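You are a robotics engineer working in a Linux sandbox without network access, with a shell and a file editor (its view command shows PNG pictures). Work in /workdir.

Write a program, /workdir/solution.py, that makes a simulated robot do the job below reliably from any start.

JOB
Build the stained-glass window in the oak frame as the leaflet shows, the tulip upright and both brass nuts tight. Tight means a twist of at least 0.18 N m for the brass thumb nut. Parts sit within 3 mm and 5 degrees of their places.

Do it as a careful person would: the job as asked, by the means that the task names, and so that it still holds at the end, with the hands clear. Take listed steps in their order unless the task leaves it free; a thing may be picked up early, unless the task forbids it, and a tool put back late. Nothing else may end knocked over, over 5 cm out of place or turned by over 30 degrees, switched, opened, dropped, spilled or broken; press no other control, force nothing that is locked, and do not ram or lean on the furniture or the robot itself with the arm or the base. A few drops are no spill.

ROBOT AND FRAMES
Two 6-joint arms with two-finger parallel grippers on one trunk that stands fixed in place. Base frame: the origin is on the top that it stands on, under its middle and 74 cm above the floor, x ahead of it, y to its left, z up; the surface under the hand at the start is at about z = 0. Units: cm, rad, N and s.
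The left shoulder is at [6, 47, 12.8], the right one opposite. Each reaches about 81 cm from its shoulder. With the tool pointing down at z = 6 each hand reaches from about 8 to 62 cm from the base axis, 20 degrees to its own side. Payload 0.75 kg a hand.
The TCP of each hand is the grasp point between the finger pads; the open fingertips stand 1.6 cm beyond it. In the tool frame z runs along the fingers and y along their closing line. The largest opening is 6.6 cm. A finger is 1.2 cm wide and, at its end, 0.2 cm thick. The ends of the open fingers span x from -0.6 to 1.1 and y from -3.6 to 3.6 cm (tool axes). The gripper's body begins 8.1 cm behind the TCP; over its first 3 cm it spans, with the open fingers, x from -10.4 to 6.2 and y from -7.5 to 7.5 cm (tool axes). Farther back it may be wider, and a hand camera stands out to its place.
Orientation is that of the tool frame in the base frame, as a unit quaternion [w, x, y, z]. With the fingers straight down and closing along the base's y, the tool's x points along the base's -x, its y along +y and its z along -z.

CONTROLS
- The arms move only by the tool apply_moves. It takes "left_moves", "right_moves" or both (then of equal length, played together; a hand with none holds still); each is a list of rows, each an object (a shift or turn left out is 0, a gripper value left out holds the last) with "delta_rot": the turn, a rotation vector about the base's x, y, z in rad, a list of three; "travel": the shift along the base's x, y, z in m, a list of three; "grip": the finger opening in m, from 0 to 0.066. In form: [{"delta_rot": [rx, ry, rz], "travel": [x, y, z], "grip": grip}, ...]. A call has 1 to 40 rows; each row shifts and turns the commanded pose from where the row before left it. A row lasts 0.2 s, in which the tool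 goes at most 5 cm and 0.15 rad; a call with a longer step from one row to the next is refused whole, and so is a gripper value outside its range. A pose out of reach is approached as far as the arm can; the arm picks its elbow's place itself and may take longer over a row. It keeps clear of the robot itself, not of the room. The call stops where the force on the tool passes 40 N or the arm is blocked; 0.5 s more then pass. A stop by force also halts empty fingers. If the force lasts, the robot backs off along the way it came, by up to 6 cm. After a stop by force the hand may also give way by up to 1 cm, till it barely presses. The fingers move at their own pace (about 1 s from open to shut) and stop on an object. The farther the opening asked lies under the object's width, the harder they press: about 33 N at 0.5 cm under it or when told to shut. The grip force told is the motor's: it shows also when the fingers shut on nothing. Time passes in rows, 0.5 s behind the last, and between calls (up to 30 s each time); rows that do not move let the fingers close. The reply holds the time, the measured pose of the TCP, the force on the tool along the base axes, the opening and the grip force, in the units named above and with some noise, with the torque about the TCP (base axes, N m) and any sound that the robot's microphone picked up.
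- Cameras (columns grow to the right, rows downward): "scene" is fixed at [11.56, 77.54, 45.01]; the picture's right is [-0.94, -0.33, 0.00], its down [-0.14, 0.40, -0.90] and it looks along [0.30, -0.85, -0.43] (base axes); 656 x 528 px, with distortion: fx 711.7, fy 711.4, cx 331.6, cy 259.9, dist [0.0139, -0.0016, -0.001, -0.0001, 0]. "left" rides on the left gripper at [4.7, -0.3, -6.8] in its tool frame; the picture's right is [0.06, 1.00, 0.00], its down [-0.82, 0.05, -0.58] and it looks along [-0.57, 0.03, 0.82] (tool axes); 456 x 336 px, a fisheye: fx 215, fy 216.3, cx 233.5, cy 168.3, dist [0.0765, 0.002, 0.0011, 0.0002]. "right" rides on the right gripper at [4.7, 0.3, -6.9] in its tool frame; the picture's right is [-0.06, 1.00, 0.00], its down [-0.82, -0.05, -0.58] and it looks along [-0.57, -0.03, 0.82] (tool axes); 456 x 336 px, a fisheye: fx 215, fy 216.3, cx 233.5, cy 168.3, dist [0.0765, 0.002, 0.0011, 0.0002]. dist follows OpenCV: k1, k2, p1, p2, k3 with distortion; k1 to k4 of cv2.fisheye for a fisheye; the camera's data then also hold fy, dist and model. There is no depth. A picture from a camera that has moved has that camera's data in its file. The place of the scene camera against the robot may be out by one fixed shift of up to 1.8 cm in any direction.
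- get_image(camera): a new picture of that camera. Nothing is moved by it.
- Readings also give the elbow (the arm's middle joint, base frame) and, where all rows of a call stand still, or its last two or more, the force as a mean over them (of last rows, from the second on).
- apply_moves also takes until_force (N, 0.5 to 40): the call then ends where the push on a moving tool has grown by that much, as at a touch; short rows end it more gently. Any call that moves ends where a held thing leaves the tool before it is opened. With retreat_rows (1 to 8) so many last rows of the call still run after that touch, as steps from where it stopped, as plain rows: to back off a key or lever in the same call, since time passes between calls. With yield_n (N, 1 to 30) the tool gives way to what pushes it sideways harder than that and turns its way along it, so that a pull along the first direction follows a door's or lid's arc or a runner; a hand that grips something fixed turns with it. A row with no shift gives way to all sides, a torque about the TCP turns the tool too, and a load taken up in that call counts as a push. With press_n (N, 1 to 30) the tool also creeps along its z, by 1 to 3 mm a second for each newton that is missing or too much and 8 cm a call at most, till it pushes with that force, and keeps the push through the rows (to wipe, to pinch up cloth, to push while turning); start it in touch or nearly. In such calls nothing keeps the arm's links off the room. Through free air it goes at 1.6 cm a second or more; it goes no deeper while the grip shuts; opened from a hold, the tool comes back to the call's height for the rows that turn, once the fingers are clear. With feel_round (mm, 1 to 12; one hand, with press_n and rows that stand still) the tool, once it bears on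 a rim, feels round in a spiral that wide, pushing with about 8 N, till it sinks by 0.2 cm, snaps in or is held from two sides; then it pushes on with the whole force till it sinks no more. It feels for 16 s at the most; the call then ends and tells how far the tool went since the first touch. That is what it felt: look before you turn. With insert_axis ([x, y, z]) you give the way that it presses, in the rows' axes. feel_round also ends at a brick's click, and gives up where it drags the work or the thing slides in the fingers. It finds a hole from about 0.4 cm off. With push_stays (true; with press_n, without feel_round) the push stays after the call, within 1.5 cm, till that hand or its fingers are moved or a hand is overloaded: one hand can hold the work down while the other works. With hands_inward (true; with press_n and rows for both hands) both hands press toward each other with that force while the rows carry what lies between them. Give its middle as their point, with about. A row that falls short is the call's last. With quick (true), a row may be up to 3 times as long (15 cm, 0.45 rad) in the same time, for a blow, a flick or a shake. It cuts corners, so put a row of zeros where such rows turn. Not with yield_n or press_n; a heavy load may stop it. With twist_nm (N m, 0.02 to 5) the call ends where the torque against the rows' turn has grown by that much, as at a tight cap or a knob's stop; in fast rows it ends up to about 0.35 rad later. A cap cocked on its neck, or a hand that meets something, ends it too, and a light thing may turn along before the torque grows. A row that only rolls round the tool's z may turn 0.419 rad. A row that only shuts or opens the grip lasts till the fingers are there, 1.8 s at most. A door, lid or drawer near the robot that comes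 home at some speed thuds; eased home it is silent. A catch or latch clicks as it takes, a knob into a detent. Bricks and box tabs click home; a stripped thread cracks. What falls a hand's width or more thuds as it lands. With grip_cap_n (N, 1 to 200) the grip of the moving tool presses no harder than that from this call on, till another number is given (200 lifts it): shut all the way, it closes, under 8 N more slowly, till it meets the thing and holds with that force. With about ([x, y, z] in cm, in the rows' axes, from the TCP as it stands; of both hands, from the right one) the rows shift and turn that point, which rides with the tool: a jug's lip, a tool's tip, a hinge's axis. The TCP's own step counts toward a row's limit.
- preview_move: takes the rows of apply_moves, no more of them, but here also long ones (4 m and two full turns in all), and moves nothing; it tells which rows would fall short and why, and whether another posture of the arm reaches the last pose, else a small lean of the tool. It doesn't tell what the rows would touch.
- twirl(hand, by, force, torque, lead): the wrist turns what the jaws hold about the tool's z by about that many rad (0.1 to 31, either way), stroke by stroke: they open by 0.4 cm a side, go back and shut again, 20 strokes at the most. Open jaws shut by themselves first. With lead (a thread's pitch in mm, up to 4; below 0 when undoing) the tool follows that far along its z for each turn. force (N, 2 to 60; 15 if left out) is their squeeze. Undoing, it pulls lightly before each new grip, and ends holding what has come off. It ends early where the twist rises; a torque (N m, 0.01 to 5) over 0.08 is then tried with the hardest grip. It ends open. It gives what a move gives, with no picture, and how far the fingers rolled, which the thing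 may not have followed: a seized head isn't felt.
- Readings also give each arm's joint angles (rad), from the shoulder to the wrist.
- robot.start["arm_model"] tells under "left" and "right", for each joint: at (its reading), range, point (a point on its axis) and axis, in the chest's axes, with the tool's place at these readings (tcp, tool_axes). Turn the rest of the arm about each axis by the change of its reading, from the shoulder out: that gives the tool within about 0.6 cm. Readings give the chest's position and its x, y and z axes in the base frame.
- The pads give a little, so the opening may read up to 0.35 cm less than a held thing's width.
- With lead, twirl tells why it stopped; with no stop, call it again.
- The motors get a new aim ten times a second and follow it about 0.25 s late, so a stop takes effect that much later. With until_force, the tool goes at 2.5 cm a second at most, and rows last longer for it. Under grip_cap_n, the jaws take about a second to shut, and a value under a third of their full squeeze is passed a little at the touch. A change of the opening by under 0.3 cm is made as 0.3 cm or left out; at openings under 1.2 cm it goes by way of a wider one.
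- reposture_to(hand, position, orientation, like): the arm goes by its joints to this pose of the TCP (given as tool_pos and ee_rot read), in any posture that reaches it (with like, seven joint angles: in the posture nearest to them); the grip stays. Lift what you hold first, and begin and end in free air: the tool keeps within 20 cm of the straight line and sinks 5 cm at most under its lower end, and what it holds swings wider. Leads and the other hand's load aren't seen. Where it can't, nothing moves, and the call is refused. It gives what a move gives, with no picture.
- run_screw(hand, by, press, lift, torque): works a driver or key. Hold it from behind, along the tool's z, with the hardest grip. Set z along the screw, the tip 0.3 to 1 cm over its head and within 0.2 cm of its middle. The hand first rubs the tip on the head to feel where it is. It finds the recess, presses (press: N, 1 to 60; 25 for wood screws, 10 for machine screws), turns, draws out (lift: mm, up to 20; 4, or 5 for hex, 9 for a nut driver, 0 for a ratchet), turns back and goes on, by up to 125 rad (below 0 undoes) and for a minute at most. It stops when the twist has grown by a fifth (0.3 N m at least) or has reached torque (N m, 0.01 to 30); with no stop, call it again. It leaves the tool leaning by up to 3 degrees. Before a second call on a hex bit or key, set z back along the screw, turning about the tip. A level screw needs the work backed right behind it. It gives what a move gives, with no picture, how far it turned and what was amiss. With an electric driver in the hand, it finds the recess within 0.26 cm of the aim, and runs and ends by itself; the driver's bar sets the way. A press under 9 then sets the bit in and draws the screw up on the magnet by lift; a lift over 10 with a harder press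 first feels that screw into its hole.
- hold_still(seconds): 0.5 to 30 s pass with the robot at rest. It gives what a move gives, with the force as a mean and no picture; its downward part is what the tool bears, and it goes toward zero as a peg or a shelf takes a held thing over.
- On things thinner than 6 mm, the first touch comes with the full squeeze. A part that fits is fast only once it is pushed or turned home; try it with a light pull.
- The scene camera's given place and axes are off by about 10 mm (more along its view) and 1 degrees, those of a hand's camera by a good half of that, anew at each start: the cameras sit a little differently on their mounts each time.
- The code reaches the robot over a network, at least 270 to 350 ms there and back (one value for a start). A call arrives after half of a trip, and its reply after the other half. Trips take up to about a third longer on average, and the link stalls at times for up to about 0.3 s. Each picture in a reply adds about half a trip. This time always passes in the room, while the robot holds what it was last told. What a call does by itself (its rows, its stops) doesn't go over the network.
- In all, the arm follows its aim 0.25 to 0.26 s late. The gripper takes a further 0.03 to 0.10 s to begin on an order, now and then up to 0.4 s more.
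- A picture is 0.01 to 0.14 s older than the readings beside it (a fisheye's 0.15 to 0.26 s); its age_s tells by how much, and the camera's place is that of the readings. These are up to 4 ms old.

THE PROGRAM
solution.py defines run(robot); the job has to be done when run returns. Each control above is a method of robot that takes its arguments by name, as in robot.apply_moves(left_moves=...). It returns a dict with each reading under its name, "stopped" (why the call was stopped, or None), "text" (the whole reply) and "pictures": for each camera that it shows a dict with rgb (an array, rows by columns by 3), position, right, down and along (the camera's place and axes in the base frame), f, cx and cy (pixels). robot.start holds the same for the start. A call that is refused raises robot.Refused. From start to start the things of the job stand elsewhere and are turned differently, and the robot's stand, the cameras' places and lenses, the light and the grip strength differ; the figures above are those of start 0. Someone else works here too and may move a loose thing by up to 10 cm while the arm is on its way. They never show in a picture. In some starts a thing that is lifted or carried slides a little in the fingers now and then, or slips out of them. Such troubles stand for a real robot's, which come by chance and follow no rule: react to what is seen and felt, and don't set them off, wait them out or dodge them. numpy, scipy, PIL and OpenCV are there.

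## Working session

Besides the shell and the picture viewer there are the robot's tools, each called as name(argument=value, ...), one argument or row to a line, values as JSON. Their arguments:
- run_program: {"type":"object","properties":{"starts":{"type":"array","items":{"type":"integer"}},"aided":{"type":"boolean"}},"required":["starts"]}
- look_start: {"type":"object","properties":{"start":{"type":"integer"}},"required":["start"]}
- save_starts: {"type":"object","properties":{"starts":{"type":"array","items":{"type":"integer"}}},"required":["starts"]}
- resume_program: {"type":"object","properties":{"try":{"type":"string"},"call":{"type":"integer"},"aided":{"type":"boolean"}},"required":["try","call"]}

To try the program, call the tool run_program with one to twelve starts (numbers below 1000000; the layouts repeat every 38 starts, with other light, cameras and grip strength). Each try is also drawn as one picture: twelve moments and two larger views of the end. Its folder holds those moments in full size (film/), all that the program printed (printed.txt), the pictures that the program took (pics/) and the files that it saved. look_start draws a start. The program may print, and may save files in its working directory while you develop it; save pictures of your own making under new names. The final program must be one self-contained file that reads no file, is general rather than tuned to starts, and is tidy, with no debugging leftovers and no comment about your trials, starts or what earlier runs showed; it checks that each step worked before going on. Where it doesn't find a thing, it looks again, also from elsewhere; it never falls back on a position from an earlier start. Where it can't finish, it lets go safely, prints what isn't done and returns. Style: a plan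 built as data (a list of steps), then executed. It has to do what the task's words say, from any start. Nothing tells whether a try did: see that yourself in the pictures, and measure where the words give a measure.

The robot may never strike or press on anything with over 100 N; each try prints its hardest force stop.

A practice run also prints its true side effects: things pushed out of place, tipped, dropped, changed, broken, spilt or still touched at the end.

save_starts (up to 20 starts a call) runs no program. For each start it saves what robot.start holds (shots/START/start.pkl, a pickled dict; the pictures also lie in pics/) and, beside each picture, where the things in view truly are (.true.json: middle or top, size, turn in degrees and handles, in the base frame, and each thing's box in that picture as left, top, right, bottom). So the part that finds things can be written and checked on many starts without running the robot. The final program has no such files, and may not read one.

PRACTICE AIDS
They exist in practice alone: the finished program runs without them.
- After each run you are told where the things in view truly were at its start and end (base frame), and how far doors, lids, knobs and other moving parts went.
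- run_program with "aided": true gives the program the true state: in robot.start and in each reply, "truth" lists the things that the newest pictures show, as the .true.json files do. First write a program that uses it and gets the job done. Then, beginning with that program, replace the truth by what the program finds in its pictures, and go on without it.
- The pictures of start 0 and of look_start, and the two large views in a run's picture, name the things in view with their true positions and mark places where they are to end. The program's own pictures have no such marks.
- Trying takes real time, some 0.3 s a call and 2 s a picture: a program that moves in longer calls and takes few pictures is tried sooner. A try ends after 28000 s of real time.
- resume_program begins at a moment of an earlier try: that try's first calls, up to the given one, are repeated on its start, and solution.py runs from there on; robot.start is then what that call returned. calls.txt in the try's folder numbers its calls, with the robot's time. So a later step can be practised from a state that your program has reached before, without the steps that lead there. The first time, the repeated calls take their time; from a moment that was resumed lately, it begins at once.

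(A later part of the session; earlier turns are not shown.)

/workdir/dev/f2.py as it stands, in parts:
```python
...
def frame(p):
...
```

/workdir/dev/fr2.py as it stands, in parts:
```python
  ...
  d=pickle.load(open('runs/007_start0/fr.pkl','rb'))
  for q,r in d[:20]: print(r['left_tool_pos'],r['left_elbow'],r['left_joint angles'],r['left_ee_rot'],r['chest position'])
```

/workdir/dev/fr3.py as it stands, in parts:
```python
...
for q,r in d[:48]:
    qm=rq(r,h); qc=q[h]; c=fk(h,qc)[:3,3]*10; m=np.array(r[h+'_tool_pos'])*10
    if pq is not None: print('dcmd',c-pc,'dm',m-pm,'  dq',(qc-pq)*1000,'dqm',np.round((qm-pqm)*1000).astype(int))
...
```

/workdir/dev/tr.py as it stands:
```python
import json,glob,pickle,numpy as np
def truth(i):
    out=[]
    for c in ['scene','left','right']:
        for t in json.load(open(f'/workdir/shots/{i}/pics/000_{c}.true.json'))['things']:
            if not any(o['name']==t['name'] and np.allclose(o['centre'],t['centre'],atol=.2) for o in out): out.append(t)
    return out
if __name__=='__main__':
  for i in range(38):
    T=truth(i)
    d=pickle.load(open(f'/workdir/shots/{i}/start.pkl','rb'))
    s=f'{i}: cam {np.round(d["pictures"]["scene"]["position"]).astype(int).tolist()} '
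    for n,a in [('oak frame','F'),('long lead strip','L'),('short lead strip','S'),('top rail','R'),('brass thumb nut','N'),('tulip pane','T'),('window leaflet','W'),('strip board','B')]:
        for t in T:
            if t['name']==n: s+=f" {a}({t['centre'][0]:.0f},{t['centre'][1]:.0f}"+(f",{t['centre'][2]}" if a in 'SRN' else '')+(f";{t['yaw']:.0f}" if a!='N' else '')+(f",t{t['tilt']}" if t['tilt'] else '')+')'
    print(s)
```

View /workdir/tmp/s.png

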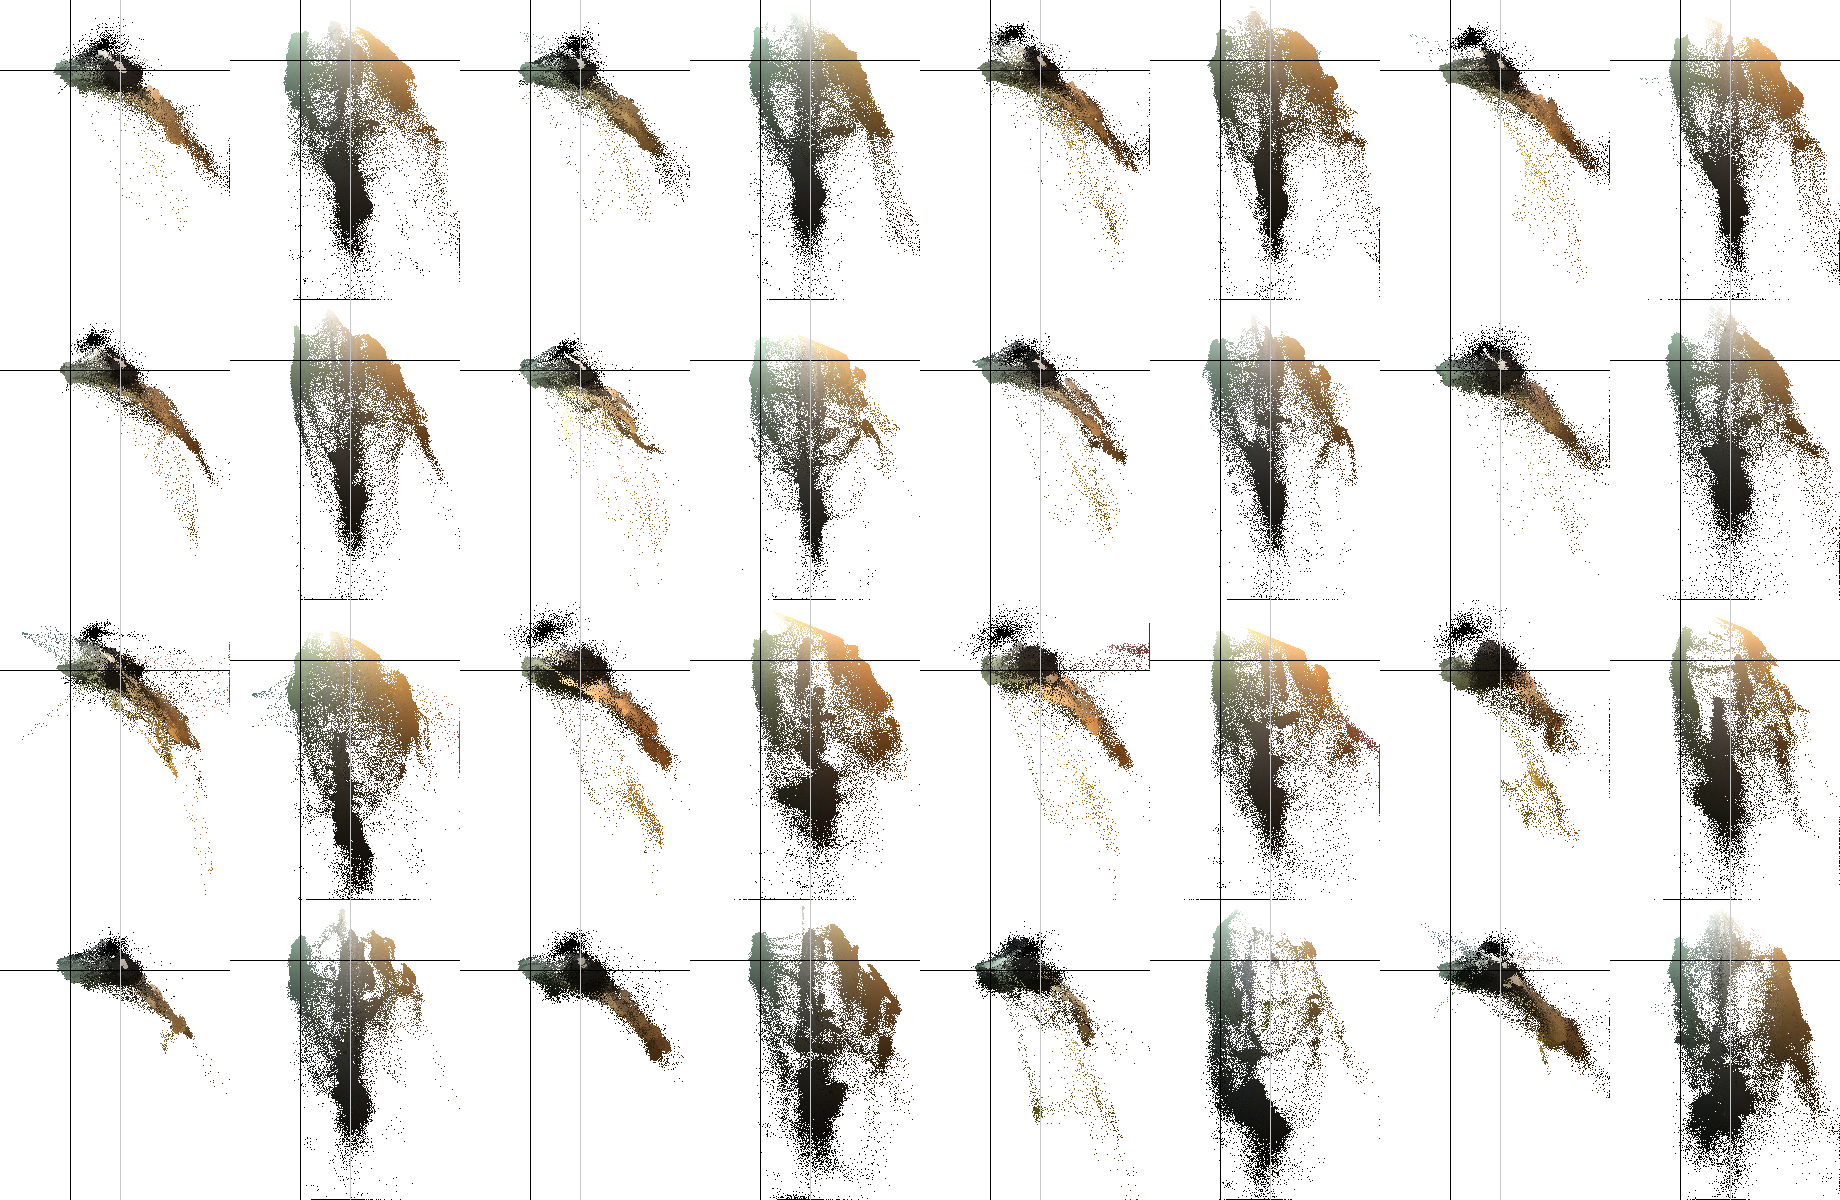

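```bash
cd /workdir; cat > src/10_geometry.py <<'E'
"""Builds the stained-glass window with two arms and their hand cameras.

Every thing is a model of convex solids whose edges are fitted to the pictures. One Kalman filter
keeps the things' poses together with the arms' own errors, so that a held part is known against
the frame far better than the readings tell. Units are cm, rad and N; a pose is a 4 x 4 matrix and
a twist is (shift, rotation vector).
"""
import itertools
from collections import namedtuple

import cv2
import numpy as np
from scipy.optimize import linear_sum_assignment
from scipy.spatial import ConvexHull
from scipy.spatial.transform import Rotation

cv2.setNumThreads(1)
RANDOM = np.random.default_rng(1)
DEG = np.pi / 180
X, Y, Z = np.eye(3)


class Trouble(Exception):
    """A step did not work out."""


# ---------------------------------------------------------------- geometry

def pose(axes=np.eye(3), at=(0, 0, 0)):
    result = np.eye(4)
    result[:3, :3], result[:3, 3] = axes, at
    return result


def shift(x=0.0, y=0.0, z=0.0):
    return pose(at=(x, y, z))


def turn(axis, angle):
    return pose(cv2.Rodrigues(np.asarray(axis, float) * angle)[0])


def invert(a):
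    return pose(a[:3, :3].T, -a[:3, :3].T @ a[:3, 3])


def carry(a, points):
    return points @ a[:3, :3].T + a[:3, 3]


def twisted(twist):
    return pose(turn(twist[3:], 1.0)[:3, :3], twist[:3])


def twist_of(a):
    return np.r_[a[:3, 3], Rotation.from_matrix(a[:3, :3]).as_rotvec()]


def adjoint(a):
    """Maps a twist in the frame `a` to the frame that `a` is given in."""
    result = np.zeros((6, 6))
    result[:3, :3] = result[3:, 3:] = a[:3, :3]
    result[:3, 3:] = np.cross(a[:3, 3], a[:3, :3].T).T
    return result


def blend(a, b, share):
    """The pose at that share of the straight way from a to b."""
    spin = twist_of(b @ invert(a))[3:]
    return pose(turn(spin, share)[:3, :3] @ a[:3, :3], a[:3, 3] + share * (b[:3, 3] - a[:3, 3]))


def norm(vectors):
    return np.sqrt(np.einsum('...i,...i', vectors, vectors))


def unit(vectors):
    vectors = np.asarray(vectors, float)
    return vectors / (norm(vectors)[..., None] + 1e-12)


def spread(*sigmas):
    """Covariance of a twist from its six deviations, in cm and degrees."""
    return np.diag((np.array(sigmas, float) * [1, 1, 1, DEG, DEG, DEG]) ** 2)
E
cat > src/20_shapes.py <<'E'


# ---------------------------------------------------------------- shapes

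TABLE, OAK, PLY, LEAD, BRASS, BLACK, PAPER, GLASS, ANY = range(9)
Solid = namedtuple('Solid', 'corners material face_material round', defaults=(None, False))


def box(xs, ys, zs, material, face_material=None):
    """A box between these bounds; one number stands for plus and minus that."""
    spans = [(-s, s) if np.isscalar(s) else s for s in (xs, ys, zs)]
    return Solid(np.array(list(itertools.product(*spans)), float), material, face_material)


def lathe(rings, material, x=0.0, sides=20):
    """A round solid through rings of (radius, height)."""
    angles = np.arange(sides) * 2 * np.pi / sides
    corners = [(x + r * np.cos(a), r * np.sin(a), z) for r, z in rings for a in angles]
    return Solid(np.array(corners), material, None, True)


def mirrored(solids, axis):
    return solids + [s._replace(corners=s.corners * (1 - 2 * axis)) for s in solids]


class Shape:
    """A union of convex solids, with points along its edges for fitting it to pictures."""

    STEP = 0.15

    def __init__(self, solids):
        self.solids = solids
        planes, paint, self.first, edges = [], [], [], []
        for solid in solids:
            hull = ConvexHull(solid.corners)
            own = np.unique(hull.equations.round(6) + 0.0, axis=0)
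            self.first.append(len(planes))
            planes += list(own)
            faced = solid.face_material is not None
            paint += [solid.face_material if faced and abs(p[1]) > 0.9 else solid.material for p in own]
            for i, neighbours in enumerate(hull.neighbors):
                for k, j in enumerate(neighbours):
                    sides = hull.equations[[i, j], :3]
                    if i < j and sides[0] @ sides[1] < 0.9999:
                        edges.append((solid.corners[np.delete(hull.simplices[i], k)], sides, solid.round))
        self.planes, self.paint = np.array(planes, np.float32), np.array(paint)
        corners = np.concatenate([s.corners for s in solids])
        self.bounds = np.array([corners.min(0), corners.max(0)])
        self._sample(edges)

    def _sample(self, edges):
        rows = []
        for number, ((a, b), sides, is_round) in enumerate(edges):
            count = max(1, round(norm(b - a) / self.STEP))
            k = np.arange(count)
            away = np.abs(k - count // 2)
            level = np.where(away == 0, 2 * count, away & -away)
            fixed = np.r_[unit(b - a), sides.ravel(), number, is_round, sides[0] @ sides[1] > 0.85]
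            rows.append(np.c_[a + ((k + 0.5) / count)[:, None] * (b - a), np.tile(fixed, (count, 1)), level])
        rows = np.concatenate(rows)
        filled = sum(self.contains(rows[:, :3] + 0.01 * (i * rows[:, 6:9] + j * rows[:, 9:12])).astype(int)
                     for i, j in ((1, -1), (-1, 1), (1, 1)))
        rows = rows[np.where(rows[:, 13] > 0, filled < 3, filled % 2 == 0) | (rows[:, 14] > 0) & (filled < 3)]
        self.points, self.tangents, self.sides = rows[:, :3], rows[:, 3:6], rows[:, 6:12].reshape(-1, 2, 3)
        self.edge, self.soft = rows[:, 12].astype(int), rows[:, 14] > 0
        self.spacing = rows[:, 15] * self.STEP

    def contains(self, points):
        heights = self.planes[:, :3] @ points.T + self.planes[:, 3:]
        return (np.maximum.reduceat(heights, self.first) < -1e-4).any(0)

    def cast(self, origin, rays, depth):
        """For the rays that meet it nearer than `depth`: their indices, depths and planes."""
        ends = (self.bounds - origin)[:, None] / np.where(np.abs(rays) < 1e-9, 1e-9, rays)
        near, far = ends.min(0).max(1), ends.max(0).min(1)
        which = np.flatnonzero((near < far) & (far > 0) & (near < depth))
        if not len(which):
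            return which, which, which
        slope = self.planes[:, :3] @ rays[which].T.astype(np.float32)
        slope[slope == 0] = 1e-9
        cut = -(self.planes[:, :3] @ origin + self.planes[:, 3]).astype(np.float32)[:, None] / slope
        inward = np.where(slope < 0, cut, -np.inf)
        enter = np.maximum.reduceat(inward, self.first)
        leave = np.minimum.reduceat(np.where(slope > 0, cut, np.inf), self.first)
        hit = np.where((enter < leave) & (enter > 0), enter, np.inf).min(0)
        met = hit < depth[which]
        return which[met], hit[met], (inward[:, met] == hit[met]).argmax(0)


BASE_TOP, POST_TOP, STUD_TOP = 3.5, 19.4, 21.9
SOCKET_U, SOCKET_FLOOR, STUD_U = 3.22, 0.95, 10.5
PANE_WIDTH, PANE_HEIGHT, LONG_LENGTH, WEB = 6.0, 7.6, 18.4, 0.3
BOARD_TOP = 0.8


def frame_solids(length=13.0, depth=4.3, mat=0.4, top=BASE_TOP, post_in=9.55, post_out=11.4, post_half=1.09,
                 post_top=POST_TOP, lip=9.08, groove=0.3, socket=SOCKET_U, socket_u=0.645, socket_v=0.49,
                 stud=STUD_U, stud_radius=0.28):
    """The oak frame: x runs along the window, y across it."""
    post = (top, post_top)
    half = [box((socket + socket_u, length), socket_v, (mat, top), OAK),
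            box((post_in, post_out), post_half, post, OAK),
            *mirrored([box((lip, post_in), (groove, post_half), post, OAK)], Y),
            lathe([(stud_radius, post_top), (stud_radius, STUD_TOP - 0.15), (0.15, STUD_TOP)], BRASS, stud, 12)]
    return [box(13.5, 4.8, (0, mat), BLACK), box(socket - socket_u, socket_v, (mat, top), OAK),
            *mirrored([box(length, (socket_v, depth), (mat, top), OAK)], Y), *mirrored(half, X)]


def long_solids():
    """A long strip, from its foot up; the grooves open along x."""
    return [box(WEB / 2, 0.3, (0, LONG_LENGTH), LEAD), *mirrored([box(0.6, (0.3, 0.45), (0, LONG_LENGTH), LEAD)], Y)]


def short_solids(flange=2.55, tongue=0.2, tongue_height=0.4):
    """A short strip about its middle, along x; the grooves open along z."""
    return [box(flange, 0.3, WEB / 2, LEAD), *mirrored([box(flange, (0.3, 0.45), 0.6, LEAD)], Y),
            *mirrored([box((flange, 3.0), tongue, tongue_height, LEAD)], X)]


def pane_solids():
    return [box(PANE_WIDTH / 2, 0.2, (0, PANE_HEIGHT), GLASS, ANY)]


def rail_solids(height=1.3, lip=0.6, lip_end=9.0, gap=0.57, hole=0.37):
    """The top rail, from the face that rests on the posts."""
    return [box(11.8, 1.2, (0, height), OAK), *mirrored([box(lip_end, (gap, 1.2), (-lip, 0), OAK)], Y),
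            *mirrored([lathe([(hole, height), (hole, height + 0.004)], BLACK, STUD_U, 12)], X)]


def nut_solids(radius=1.28, drum=1.2, foot=0.8, neck=1.7, brim=0.72, brim_height=2.0):
    return [lathe([(radius, 0), (radius, drum)], BRASS), lathe([(foot, drum), (0.4, neck)], BRASS, sides=12),
            lathe([(0.4, neck), (brim, brim_height), (0.06, 3.0)], BRASS, sides=12)]


RACK_ROW, RACK_COLUMN = 8.45, 4.3


def rack_solids(length=8.6, depth=10.6, rib=8.2, slot=0.3, rib_out=0.9, rib_top=2.0):
    """The pane rack: three slots along x."""
    ribs = [box(rib, (row + side * slot, row + side * rib_out), (BOARD_TOP, rib_top), PLY)
            for row in (-RACK_ROW, 0, RACK_ROW) for side in (-1, 1)]
    return [box(length, depth, (0, BOARD_TOP), PLY)] + ribs


HOLDER_PLACES = ((-5.1, 10.3), (0.8, 10.3))


def board_solids(width=7.5, length=12.3, left=-7.0, right=2.9, near=8.6, far=12.0, top=3.8,
                 rib_left=-5.5, rib_right=-1.5, rib_first=-10.0, rib_step=3.5, rib_half=0.2, rib_top=1.6):
    """The strip board with the block that holds the long strips."""
    ribs = [box((rib_left, rib_right), (y - rib_half, y + rib_half), (BOARD_TOP, rib_top), PLY)
            for y in rib_first + rib_step * np.arange(3)]
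    return [box(width, length, (0, BOARD_TOP), PLY), box((left, right), (near, far), (BOARD_TOP, top), PLY)] + ribs


def leaflet_solids(front=-9.6, back=9.4):
    """The leaflet leans back from its foot at -y."""
    side = ((front, 0), (front + 0.3, 0), (back, 26.5), (back + 0.3, 26.3))
    return [Solid(np.array([(x, y, z) for x in (-21, 21) for y, z in side], float), PAPER)]


FINGERTIP = 1.6


def finger_solids(tip_low=-0.28, tip_high=0.97, tip=0.25, low=-3.0, high=2.35, inner=0.3, outer_low=2.6, outer_high=2.6):
    """One finger in the tool's axes, from its pad outward along y."""
    blade = [(x, y, FINGERTIP) for x in (tip_low, tip_high) for y in (0, tip)]
    blade += [(low, inner, -4.4), (low, outer_low, -4.4), (high, inner, -4.4), (high, outer_high, -4.4)]
    root = [(x, y, z) for x, z in ((-3.1, -4.4), (-2.6, -7), (3.1, -7), (3.1, -4.0), (2.2, -3.0)) for y in (0.25, 2.8)]
    return [Solid(np.array(blade), BLACK), Solid(np.array(root), BLACK)]
E
cat > src/30_vision.py <<'E'


# ---------------------------------------------------------------- pictures

# Material, then mean and deviation of (log red/green, log blue/green, log green) against the table's.
COLOURS = (
    (TABLE, (0.00, 0.00, 0.00), (0.035, 0.045, 0.25)),
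    (TABLE, (0.02, -0.03, -0.45), (0.04, 0.06, 0.25)),
    (OAK, (0.37, -0.22, 0.05), (0.06, 0.09, 0.22)),
    (OAK, (0.47, -0.38, -0.35), (0.06, 0.10, 0.28)),
    (OAK, (0.58, -0.52, -0.90), (0.08, 0.13, 0.35)),
    (PLY, (0.25, -0.08, 0.22), (0.05, 0.07, 0.18)),
    (PLY, (0.35, -0.20, -0.10), (0.06, 0.09, 0.25)),
    (PLY, (0.48, -0.38, -0.65), (0.08, 0.12, 0.30)),
    (LEAD, (0.13, 0.11, -0.45), (0.05, 0.06, 0.28)),
    (LEAD, (0.08, 0.03, -1.05), (0.06, 0.07, 0.30)),
    (LEAD, (0.23, -0.02, -0.85), (0.07, 0.08, 0.32)),
    (BRASS, (0.40, -0.75, -0.30), (0.10, 0.20, 0.40)),
    (BRASS, (0.20, -0.70, -0.55), (0.08, 0.24, 0.35)),
    (BRASS, (0.20, -0.35, 0.30), (0.07, 0.14, 0.18)),
    (BLACK, (0.15, 0.05, -1.45), (0.07, 0.09, 0.42)),
    (PAPER, (0.15, 0.06, 0.28), (0.045, 0.055, 0.22)),
    (GLASS, (0.04, 0.02, 0.12), (0.055, 0.06, 0.28)),
)
COLOUR_LOW, COLOUR_STEP, COLOUR_BINS = np.array([-0.3, -1.4, -2.4]), np.array([0.02, 0.03, 0.1]), (56, 60, 32)


def colour_table():
    """How well each colour suits each material, from 0 to 1."""
    grid = np.indices(COLOUR_BINS).reshape(3, -1).T * COLOUR_STEP + COLOUR_LOW
    table = np.zeros((ANY + 1, len(grid)), np.float32)
    table[ANY] = 0.6
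    for material, mean, deviation in COLOURS:
        table[material] = np.maximum(table[material], 1 / (1 + (norm((grid - mean) / deviation) / 2.3) ** 6))
    return table


SUITS = colour_table()


def log_colours(rgb):
    level = np.log(cv2.GaussianBlur(rgb.astype(np.float32), (0, 0), 0.7) + 10)
    return np.dstack([level[..., 0] - level[..., 1], level[..., 2] - level[..., 1], level[..., 1]])


def table_colour(rgb, known=None):
    """The table's colour in a picture: the greenest colour that is common there."""
    colours = log_colours(rgb)[::3, ::3].reshape(-1, 3)
    colours = colours[colours[:, 2] > 4.3]
    centre = known
    if known is None:
        centre = np.median(colours[colours[:, 0] <= np.percentile(colours[:, 0], 30)], 0)
    for _ in range(3):
        near = colours[norm((colours - centre) / (0.06, 0.09, 0.7)) < 1]
        if len(near) < 500:
            break
        centre = np.median(near, 0)
    return centre


def look_up(image, pixels):
    pixels = pixels.astype(np.float32)
    return cv2.remap(image, pixels[..., 0], pixels[..., 1], cv2.INTER_LINEAR, borderMode=cv2.BORDER_REPLICATE)


class View:
    """A fisheye picture, with where its camera stood and what is thought to be in it."""

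    def __init__(self, picture, table):
        self.rgb, self.table = picture['rgb'], table
        self.size = np.array(self.rgb.shape[1::-1])
        self.focal = np.array([picture['f'], picture['fy']])
        self.centre = np.array([picture['cx'], picture['cy']])
        self.bend = np.r_[np.array(picture['dist'])[::-1], 1.0]
        self.pose, self.robot_parts, self.cache = np.eye(4), [], {}

    def project(self, points):
        """Pixels of points in the camera's frame."""
        radius = np.hypot(points[..., 0], points[..., 1]) + 1e-9
        angle = np.arctan2(radius, points[..., 2])
        return points[..., :2] * (angle * np.polyval(self.bend, angle ** 2) / radius)[..., None] * self.focal + self.centre

    def pixels(self, points):
        return self.project(carry(invert(self.pose), points))

    def rays(self, pixels):
        flat = (pixels - self.centre) / self.focal
        radius = angle = norm(flat) + 1e-9
        for _ in range(6):
            angle = radius / np.polyval(self.bend, angle ** 2)
        return np.c_[flat * (np.sin(angle) / radius)[:, None], np.cos(angle)] @ self.pose[:3, :3].T

    def shows(self, pixels, border=4):
        return ((pixels > border) & (pixels < self.size - 1 - border)).all(-1) & (norm(pixels - self.centre) < 250)

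    def cached(self, key, make):
        if key not in self.cache:
            self.cache[key] = make()
        return self.cache[key]

    def colours(self):
        return self.cached('colours', lambda: log_colours(self.rgb) - self.table.astype(np.float32))

    def materials(self, blur=0.0):
        """For each material a map of how well the pixels suit it."""
        def make():
            if blur:
                return np.array([cv2.GaussianBlur(layer, (0, 0), blur) for layer in self.materials()])
            bins = np.rint((self.colours() - COLOUR_LOW) / COLOUR_STEP).astype(int)
            return SUITS[:, np.ravel_multi_index(tuple(bins.transpose(2, 0, 1)), COLOUR_BINS, mode='clip')]
        return self.cached(('materials', blur), make)

    def tones(self):
        return self.cached('tones', lambda: cv2.GaussianBlur(np.sqrt(self.rgb.astype(np.float32) + 8) * 22, (0, 0), 0.5))

    def edges(self, blur=0.0):
        """For eight directions a map of the edges that run across them."""
        def make():
            if blur:
                return np.array([cv2.GaussianBlur(layer, (0, 0), blur) for layer in self.edges()]) * (1 + 0.25 * blur)
            smooth = cv2.GaussianBlur(self.tones(), (0, 0), 0.7)
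            dx, dy = (cv2.Sobel(smooth, cv2.CV_32F, *order, scale=1 / 8) for order in ((1, 0), (0, 1)))
            xx, xy, yy = ((a * b).sum(2) for a, b in ((dx, dx), (dx, dy), (dy, dy)))
            angles = np.arange(8, dtype=np.float32)[:, None, None] * np.float32(np.pi / 8)
            cos, sin = np.cos(angles), np.sin(angles)
            across = np.sqrt(np.abs(cos * cos * xx + 2 * cos * sin * xy + sin * sin * yy))
            clear = np.maximum(across - 1.5 * np.roll(across, 4, 0) - 1, 0)
            return clear / (clear + 6)
        return self.cached(('edges', blur), make)

    def cast(self, rays, scene):
        """What each ray meets first: its depth, its index in the scene (or -1), material and normal."""
        origin = self.pose[:3, 3]
        depth = np.where(rays[:, 2] < -1e-3, -origin[2] / np.minimum(rays[:, 2], -1e-3), 1e3)
        spot = origin + rays * depth[:, None]
        material = np.where((spot[:, 0] > 0) & (spot[:, 0] < 64) & (np.abs(spot[:, 1] + 10) < 49), TABLE, ANY)
        owner, normal = np.full(len(rays), -1), np.tile(Z, (len(rays), 1))
        for number, (shape, place) in enumerate(scene):
            which, hit, plane = shape.cast(carry(invert(place), origin), rays @ place[:3, :3], depth)
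            depth[which], owner[which], material[which] = hit, number, shape.paint[plane]
            normal[which] = shape.planes[plane, :3] @ place[:3, :3].T
        return depth, owner, material, normal


class Outline:
    """The edge points of a shape that a view should show, with the materials on their two sides."""

    def __init__(self, view, shape, place, others, wanted=None, gap=3.5):
        self.view, self.place = view, place
        relative = invert(view.pose) @ place
        sight = shape.points - invert(relative)[:3, 3]
        distance = norm(sight)
        facing = np.einsum('nij,nj->ni', shape.sides, sight) < 0
        scale = view.focal[0] * norm(np.cross(shape.tangents, sight)) / distance ** 2
        use = np.where(shape.soft, facing[:, 0] != facing[:, 1], facing.any(1)) & (shape.spacing * scale > gap)
        use &= view.shows(view.project(carry(relative, shape.points)))
        if wanted is not None:
            use &= wanted(shape.points)
        index = np.flatnonzero(use)
        self.points, self.tangents = shape.points[index], shape.tangents[index]
        pixels, normals = self.projected(place)
        probes = np.concatenate([pixels, pixels - 1.4 * normals, pixels + 1.4 * normals])
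        depth, owner, material, normal = (a.reshape(3, len(index), *a.shape[1:]) for a in
                                          view.cast(view.rays(probes), [(shape, place)] + others + view.robot_parts))
        distance = distance[index]
        seen = (depth[0] > distance - 0.06) & (owner[1:] == 0).any(0)
        seen &= ~((owner[1:] > 0) & (depth[1:] < distance - 0.8)).any(0)
        distinct = material[1] != material[2]
        bent = np.einsum('ni,ni->n', normal[1], normal[2]) < 0.9
        seen &= distinct | bent | (np.abs(depth[1] - depth[2]) > 1.0)
        weight = np.where(distinct, 1.0, np.where(bent, 0.45, 0.2))
        weight *= np.where(carry(place, self.points)[:, 2] < 0.15, 0.4, 1.0)
        self.points, self.tangents, self.weight = self.points[seen], self.tangents[seen], weight[seen]
        self.left, self.right, self.index = material[1, seen], material[2, seen], index[seen]
        self.edge = shape.edge[self.index]

    def projected(self, place):
        relative = invert(self.view.pose) @ place
        pixels = self.view.project(carry(relative, self.points))
        along = unit(self.view.project(carry(relative, self.points + 0.01 * self.tangents)) - pixels)
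        return pixels, along[:, ::-1] * (-1, 1)

    def slopes(self, place):
        """How the pixels move with a twist of the shape."""
        relative = invert(self.view.pose) @ place
        moves = np.concatenate([np.broadcast_to(np.eye(3), (len(self.points), 3, 3)),
                                np.cross(np.eye(3), self.points[:, None])], 1)
        moved = self.view.project(carry(relative, self.points[:, None] + 1e-4 * moves))
        return ((moved - self.view.project(carry(relative, self.points))[:, None]) / 1e-4).transpose(0, 2, 1)

    def rate(self, place, twists, blur):
        """A rough mark for how well each of many twists of the shape suits the picture."""
        pick = slice(None, None, len(self.points) // 220 + 1)
        pixels, normals = (a[pick] for a in self.projected(place))
        moved = pixels + (twists @ self.slopes(place)[pick].reshape(-1, 6).T).reshape(len(twists), -1, 2)
        width, height = self.view.size

        def read(maps, layer, offset):
            at = np.rint(moved + offset * normals).astype(np.int32)
            return maps.ravel()[(layer * height + at[..., 1].clip(0, height - 1)) * width + at[..., 0].clip(0, width - 1)]

        materials, left, right, reach = self.view.materials(blur), self.left[pick], self.right[pick], 1 + blur
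        direction = np.rint(np.arctan2(normals[:, 1], normals[:, 0]) * 8 / np.pi).astype(int) % 8
        on_left, on_right = read(materials, left, -reach), read(materials, right, reach)
        mark = read(self.view.edges(blur), direction, 0) * (0.4 + on_left * on_right) + 0.3 * (on_left + on_right)
        mark -= 0.25 * (left != right) * (read(materials, left, reach) + read(materials, right, -reach))
        return mark @ self.weight[pick] * pick.step

    def measure(self, place, reach):
        """For each point: how far off the picture's edge lies, how clear it is, and the slope of that offset."""
        pixels, normals = self.projected(place)
        steps = np.arange(-reach - 2, reach + 2.01, 0.5)
        line = pixels[:, None] + steps[:, None] * normals[:, None]
        along = normals[:, None, ::-1] * (-1.3, 1.3)
        tones = sum(look_up(self.view.tones(), line + k * along) for k in (-1, 0, 1)) / 3
        contrast = norm(tones[:, 5:-3] - tones[:, 3:-5])
        width, height = self.view.size
        at = np.rint(line).astype(int).clip(0, (width - 1, height - 1))
        suits = [self.view.materials()[side[:, None], at[..., 1], at[..., 0]] for side in (self.left, self.right)]
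        support = np.sqrt((0.15 + 0.85 * np.maximum(suits[0][:, :-8], suits[0][:, 1:-7]))
                          * (0.15 + 0.85 * np.maximum(suits[1][:, 8:], suits[1][:, 7:-1])))
        steps, clear = steps[4:-4], support * np.maximum(contrast - 2, 0) / (contrast + 6)
        peak = np.zeros(contrast.shape, bool)
        peak[:, 1:-1] = (contrast[:, 1:-1] >= contrast[:, :-2]) & (contrast[:, 1:-1] > contrast[:, 2:])
        best = (peak * clear * np.exp(-0.5 * (steps / (0.7 * reach)) ** 2)).argmax(1).clip(1, len(steps) - 2)
        rows = np.arange(len(best))
        before, top, after = (contrast[rows, best + k] for k in (-1, 0, 1))
        offset = steps[best] + 0.25 * np.clip((before - after) / (before - 2 * top + after - 1e-6), -1, 1)
        return offset, (peak * clear)[rows, best], np.einsum('ni,nij->nj', normals, self.slopes(place))


Fit = namedtuple('Fit', 'place information quality amount')


def outlines_of(views, shape, place, others, wanted=None):
    outlines = [Outline(view, shape, place, others, wanted) for view in views]
    return [outline for outline in outlines if len(outline.points) > 3]


def search(outlines, place, covariance, offset):
    """The twist that suits the pictures best, by ever narrower random trials about the prior's `offset`."""
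    slopes = np.concatenate([outline.slopes(place) for outline in outlines])
    firmness = np.linalg.inv(covariance)
    twist, doubt = np.zeros(6), covariance * 1.5
    for _ in range(7):
        reach = np.sqrt(np.einsum('nij,jk,nik->n', slopes, doubt, slopes).mean())
        blur = 5.0 if reach > 14 else 2.5 if reach > 5 else 1.0
        trials = twist + RANDOM.standard_normal((500, 6)) @ np.linalg.cholesky(doubt).T
        trials[0] = twist
        marks = sum(outline.rate(place, trials, blur) for outline in outlines)
        marks -= 0.4 * np.einsum('ni,ij,nj->n', trials - offset, firmness, trials - offset)
        best = trials[np.argsort(-marks)[:25]]
        twist, doubt = best[:12].mean(0), np.cov(best.T) * 1.3 + doubt * 0.04
        if reach < 1.2:
            break
    return twist


def fit(views, shape, expected, covariance, others, wanted=None):
    """Fits a shape to pictures, from its expected pose and the covariance of that (in its own frame)."""
    place, covariance = expected, covariance + spread(*[0.002] * 3, *[0.01] * 3)
    outlines = outlines_of(views, shape, place, others, wanted)
    for share in (1.0, 0.2):
        if not outlines:
            break
        slopes = np.concatenate([outline.slopes(place) for outline in outlines])
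        if np.einsum('nij,jk,nik->n', slopes, covariance * share, slopes).mean() < (1.0 if share == 1 else 8.0):
            break
        offset = twist_of(invert(place) @ expected)
        place = place @ twisted(search(outlines, place, covariance * share, offset * share))
        outlines = outlines_of(views, shape, place, others, wanted)
    if not outlines:
        return Fit(expected, np.zeros((6, 6)), 0.0, 0.0)
    firmness = np.linalg.inv(covariance)
    weight = np.concatenate([outline.weight for outline in outlines])
    crowd = np.concatenate([np.bincount(outline.edge)[outline.edge] for outline in outlines])
    trust = weight / (0.2 ** 2 + 0.2 ** 2 * crowd)
    for reach, scale in ((3.0, 1.2), (2.5, 0.8), (2.0, 0.6), (2.0, 0.5)):
        offset, clear, slope = (np.concatenate(a) for a in zip(*[o.measure(place, reach) for o in outlines]))
        step, back = np.zeros(6), twist_of(invert(place) @ expected)
        for _ in range(3):
            strength = trust * clear / (1 + ((offset - slope @ step) / scale) ** 2)
            information = slope.T @ (strength[:, None] * slope)
            step = np.linalg.solve(information + firmness, slope.T @ (strength * offset) + firmness @ back)
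        place = place @ twisted(step)
    agree = np.minimum(clear / 0.5, 1) * np.exp(-0.5 * ((offset - slope @ step) / 0.7) ** 2)
    return Fit(place, information, agree @ weight / weight.sum(), weight.sum())
E
cat > src/25_arm.py <<'E'


# ---------------------------------------------------------------- the arms' geometry

SHOULDERS = {'left': np.array([6.0, 47.0, 12.79]), 'right': np.array([6.0, -47.0, 12.79])}
UPPER_ARM, ELBOW_ANGLE, FOREARM, HAND = 30.594, 0.1974, 30.0, 19.98
JOINT_AXES = (2, 1, 1, 2, 1, 2)
JOINT_PLACES = np.array([(0, 0, 0), (0, 0, 0), (UPPER_ARM * np.sin(ELBOW_ANGLE), 0, UPPER_ARM * np.cos(ELBOW_ANGLE)),
                         (0, 0, FOREARM), (0, 0, 0), (0, 0, HAND)])
WAIST, UPPER, FORE, ROLL, WRIST, TOOL = range(6)


def joint_limits(side):
    """The range that is used; toward the middle the waist ends where the arm would meet the trunk."""
    waist = (-1.31, 0.9) if side == 'left' else (-0.9, 1.31)
    return np.array([waist, (-1.3, 1.18), (0.36, 2.8), (-2.98, 2.98), (0.25, 2.14), (-2.98, 2.98)]).T


def link_poses(side, joints):
    """The six links' poses for rows of joint angles; the last is the tool's."""
    joints = np.atleast_2d(joints)
    steps = np.tile(np.eye(4), (6, len(joints), 1, 1))
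    for step, axis, angles, place in zip(steps, JOINT_AXES, joints.T, JOINT_PLACES):
        i, j = (axis + 1) % 3, (axis + 2) % 3
        step[:, i, i] = step[:, j, j] = np.cos(angles)
        step[:, j, i], step[:, i, j], step[:, :3, 3] = np.sin(angles), -np.sin(angles), place
    steps[0, :, :3, 3] = SHOULDERS[side]
    return np.stack(list(itertools.accumulate(steps, np.matmul)), 1)


def tool_pose(side, joints):
    return link_poses(side, joints)[0, TOOL]


def solve_joints(side, tools):
    """Joint angles for tool poses, elbow up and wrist bent forward; they may lie beyond the limits."""
    wrist = tools[..., :3, 3] - HAND * tools[..., :3, 2] - SHOULDERS[side]
    waist, out = np.arctan2(wrist[..., 1], wrist[..., 0]), np.hypot(wrist[..., 0], wrist[..., 1])
    bend = np.arccos(np.clip((norm(wrist) ** 2 - UPPER_ARM ** 2 - FOREARM ** 2) / (2 * UPPER_ARM * FOREARM), -1, 1))
    lean = np.arctan2(out, wrist[..., 2]) - np.arctan2(FOREARM * np.sin(bend), UPPER_ARM + FOREARM * np.cos(bend))
    cw, sw, cp, sp = np.cos(waist), np.sin(waist), np.cos(lean + bend), np.sin(lean + bend)
    forearm = np.stack([cw * cp, sw * cp, -sp, -sw, cw, 0 * cw, cw * sp, sw * sp, cp], -1).reshape(*cw.shape, 3, 3)
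    rest = forearm @ tools[..., :3, :3]
    return np.stack([waist, lean - ELBOW_ANGLE, bend + ELBOW_ANGLE, np.arctan2(rest[..., 1, 2], rest[..., 0, 2]),
                     np.arccos(rest[..., 2, 2].clip(-1, 1)), np.arctan2(rest[..., 2, 1], -rest[..., 2, 0])], -1)


def joint_room(side, joints):
    """How far the joints are from their nearest limit."""
    low, high = joint_limits(side)
    return np.minimum(joints - low, high - joints).min(-1)


def joint_twists(links):
    """The twist, in the base frame, that each joint gives the tool per rad."""
    axes = np.array([link[:3, axis] for link, axis in zip(links, JOINT_AXES)])
    return np.c_[np.cross(links[:, :3, 3], axes), axes].T


def camera_pose(picture):
    left, _, right = np.linalg.svd(np.array([picture['right'], picture['down'], picture['along']]).T)
    return pose(left @ right, picture['position'])
E
cat > dev/core.py <<'E'
"""loads the src modules into one namespace, plus drawing helpers"""
import glob,pickle,time,sys,os
os.environ.setdefault('OPENBLAS_NUM_THREADS','1')
for _f in sorted(glob.glob('/workdir/src/*.py')): exec(compile(open(_f).read(),_f,'exec'))
np.set_printoptions(precision=2,suppress=True,linewidth=200)
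def rq(r,h):
    j=r[h+'_joint angles']; s=-1 if h=='left' else 1
    return np.array([s*j[0],j[1],j[3],s*j[4],j[5],s*j[6]])
def rpose(r,h):
    w,x,y,z=r[h+'_ee_rot']; return pose(Rotation.from_quat([x,y,z,w]).as_matrix(),r[h+'_tool_pos'])
def draw(view,items,others=(),s=2,txt='',crop=None):
    im=cv2.resize(np.ascontiguousarray(view.rgb[:,:,::-1]),None,fx=s,fy=s,interpolation=cv2.INTER_CUBIC)
    cols=[(255,0,255),(255,255,0),(0,0,255),(0,255,255),(255,0,0),(0,255,0)]
    for k,(sh,pl) in enumerate(items):
        rp=view.robot_parts;view.robot_parts=[p for p in rp if p[1] is not pl]
        o=Outline(view,sh,pl,[i for i in list(items)+list(others) if i[1] is not pl],gap=6/s);view.robot_parts=rp
        for u in o.projected(pl)[0]: cv2.circle(im,tuple(np.round(((u+.5)*s-.5)*8).astype(int).tolist()),6 if s<4 else 9,cols[k%6],-1,cv2.LINE_AA,3)
    if crop is not None:
        x,y,w,h=crop;x=int(np.clip(x-w/2,0,456-w));y=int(np.clip(y-h/2,0,336-h));im=im[y*s:(y+h)*s,x*s:(x+w)*s].copy()
    cv2.putText(im,txt,(5,18),0,.55,(0,0,0),4);cv2.putText(im,txt,(5,18),0,.55,(255,255,255),1);return im
def sheet(ims,n,f='/workdir/tmp/s.png'):
    ims=list(ims)
    while len(ims)%n: ims.append(ims[0]*0)
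    cv2.imwrite(f,np.vstack([np.hstack(ims[i:i+n]) for i in range(0,len(ims),n)]))
E
cat > dev/cal1.py <<'E'
from core import *
from tr import truth
FR=Shape(frame_solids());FG=Shape(finger_solids());FG2=Shape(mirrored(finger_solids(),Y)[2:]);print(len(FR.points))
def load(run):
    L=pickle.load(open(f'/workdir/runs/{run}/log.pkl','rb'));out=[];tab={};M={}
    for h in SHOULDERS:
        ms=[twist_of(invert(rpose(l['read'],h))@camera_pose(l['pic'])) for l in L if l['cam']==h]
        if ms:M[h]=twisted(np.median(ms,0))
    for i,l in enumerate(L):
        h=l['cam']
        if h=='scene':continue
        tab[h]=table_colour(l['pic']['rgb'],tab.get(h));v=View(l['pic'],tab[h]);v.pose=camera_pose(l['pic']);v.i=i;v.h=h;v.tool=v.pose@invert(M[h]);v.q=solve_joints(h,v.tool);v.mount=M[h];v.l=l
        v.w=w=l['read'][h+'_grip_width'];v.robot_parts=[(FG,v.tool@shift(y=w/2)),(FG2,v.tool@shift(y=-w/2))];out.append(v)
    return out
def tp(t): return shift(*t['centre'][:2])@turn(Z,t['yaw']*DEG)
def camcov(v,place,p,a):
    A=adjoint(invert(place)@v.tool);return A@spread(p,p,p,a,a,a)@A.T
if __name__=='__main__':
  res={}
  for run in sys.argv[1:]:
    n=int(run.split('start')[1])%38;V=load(run);F=tp([t for t in truth(n) if t['name']=='oak frame'][0]);ims=[];res[run]=[]
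    for v in V:
        t=time.time();f=max((fit([v],FR,F,camcov(v,F,.7,2.5),[]) for k in range(2)),key=lambda f:f.quality)
        if f.amount>40:
            print(v.i,v.h,'q %.2f n %d t %.2f'%(f.quality,f.amount,time.time()-t),twist_of(invert(v.tool)@F@invert(f.place)@v.tool)*[1,1,1,57.3,57.3,57.3])
            ims.append(draw(v,[(FR,f.place)]+v.robot_parts,s=1,txt=f'{v.i} {f.quality:.2f}'));res[run].append((v.i,f))
        v.cache={}
    sheet(ims[:20],4)
  pickle.dump({k:[(i,tuple(f)) for i,f in r] for k,r in res.items()},open('/workdir/tmp/cal.pkl','wb'))
E
cd dev; python3 cal1.py 008_start13
```

```text
4720
0 left q 0.76 n 149 t 0.35 [-0.71 -0.76 -0.88  3.26 -0.98 -0.24]
1 left q 0.83 n 175 t 0.40 [-0.76 -0.6  -0.79  2.44 -0.43 -1.9 ]
2 left q 0.78 n 152 t 0.35 [-0.48 -0.47 -0.61  2.81 -0.46 -1.03]
3 left q 0.77 n 152 t 0.33 [-0.54 -0.51 -0.61  2.75 -0.37 -1.04]
4 left q 0.87 n 135 t 0.37 [-1.46 -0.55 -0.84  1.16 -2.61 -2.73]
5 left q 0.87 n 130 t 0.34 [-1.27 -0.69 -0.8   1.84 -1.84 -2.79]
6 left q 0.79 n 142 t 0.32 [-0.16 -1.   -0.59  1.97  0.55 -2.56]
7 left q 0.75 n 242 t 0.42 [-0.17 -0.35 -0.74  2.81  1.22  0.01]
8 left q 0.69 n 169 t 0.43 [ 1.74 -1.23 -1.94  4.2  -0.76  4.78]
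9 left q 0.81 n 231 t 0.46 [-0.   -0.15 -0.72  2.79  0.81  1.26]
10 left q 0.58 n 220 t 0.35 [-0.09 -1.   -0.71  3.54 -0.17  1.32]
11 left q 0.81 n 163 t 0.36 [-0.77 -1.16 -0.81  3.13 -1.97  1.14]
12 left q 0.75 n 96 t 0.35 [-0.96 -0.4  -0.37  1.82 -3.64  0.52]
13 left q 0.72 n 97 t 0.38 [-0.92  0.01 -0.29  2.   -3.5   1.81]
14 left q 0.73 n 93 t 0.37 [-0.83 -0.34 -0.35  1.59 -3.4   1.28]
15 left q 0.73 n 179 t 0.36 [-1.01 -0.43 -0.42  2.51 -1.88  0.02]
16 left q 0.80 n 179 t 0.38 [-0.43 -0.36 -0.33  3.11 -1.16 -0.03]
17 left q 0.56 n 110 t 0.36 [-0.62 -0.05 -0.55  2.15 -2.88  1.07]
18 left q 0.54 n 105 t 0.36 [-0.64  0.11 -0.44  2.29 -2.75  1.15]
19 left q 0.56 n 103 t 0.36 [-0.44 -0.12 -0.49  2.21 -2.9   1.04]
20 left q 0.56 n 102 t 0.37 [-0.54 -0.09 -0.53  2.21 -2.75  1.15]
21 left q 0.59 n 100 t 0.36 [-0.69 -0.1  -0.44  2.29 -2.73  1.27]
22 right q 0.70 n 117 t 0.32 [ 0.55  0.3  -1.25 -0.77 -3.48  1.53]
23 right q 0.70 n 147 t 0.42 [ 0.53  0.55 -1.04 -1.8  -3.18  1.91]
24 right q 0.66 n 161 t 0.32 [ 0.68  0.33 -1.11 -1.1  -3.64 -0.51]
25 right q 0.59 n 137 t 0.35 [ 1.31  0.41 -1.09 -3.59 -0.89  0.33]
26 right q 0.74 n 129 t 0.40 [ 1.62  0.22 -1.11 -2.15  1.68  0.36]
27 right q 0.76 n 105 t 0.39 [ 1.18 -0.39 -0.83 -0.44  2.9   1.71]
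28 right q 0.58 n 108 t 0.33 [ 1.46 -0.13 -1.14 -0.78  2.68  2.04]
29 right q 0.68 n 133 t 0.39 [ 1.53 -0.06 -1.21 -3.01  1.13  2.41]
30 right q 0.65 n 184 t 0.37 [ 1.2  -0.32 -1.74  0.54  3.39  2.6 ]
31 right q 0.70 n 167 t 0.36 [ 1.29 -0.68 -1.84 -0.96  4.31  1.13]
32 right q 0.68 n 160 t 0.35 [ 1.38 -0.07 -1.54 -1.09  3.47  1.16]
33 right q 0.70 n 145 t 0.38 [ 0.76 -0.76 -1.47  0.65  3.73  0.11]
34 right q 0.65 n 102 t 0.30 [ 2.08 -0.17 -1.15 -3.1   1.2   0.31]
35 right q 0.69 n 100 t 0.33 [ 1.86  0.2  -1.13 -2.78  0.78  0.51]
36 right q 0.71 n 65 t 0.27 [ 0.43  0.63 -0.83 -2.97  2.1  -0.66]
37 right q 0.68 n 126 t 0.33 [-0.13  0.29 -1.35 -0.31 -2.58  1.5 ]
38 right q 0.76 n 143 t 0.35 [-0.08  0.19 -1.36  0.03 -2.65  1.48]
39 right q 0.64 n 234 t 0.45 [ 0.79 -0.39 -1.64  3.06  1.96  3.25]
40 right q 0.66 n 152 t 0.34 [ 0.51 -0.32 -1.52  3.72 -0.94  0.96]
41 right q 0.68 n 179 t 0.37 [ 0.29 -0.53 -0.99  2.82 -0.55  0.75]
42 right q 0.81 n 124 t 0.39 [ 0.85 -0.99 -1.3   1.94  1.49  1.46]
43 right q 0.68 n 89 t 0.28 [ 0.41 -1.32 -1.37  2.64  0.54  0.45]
```

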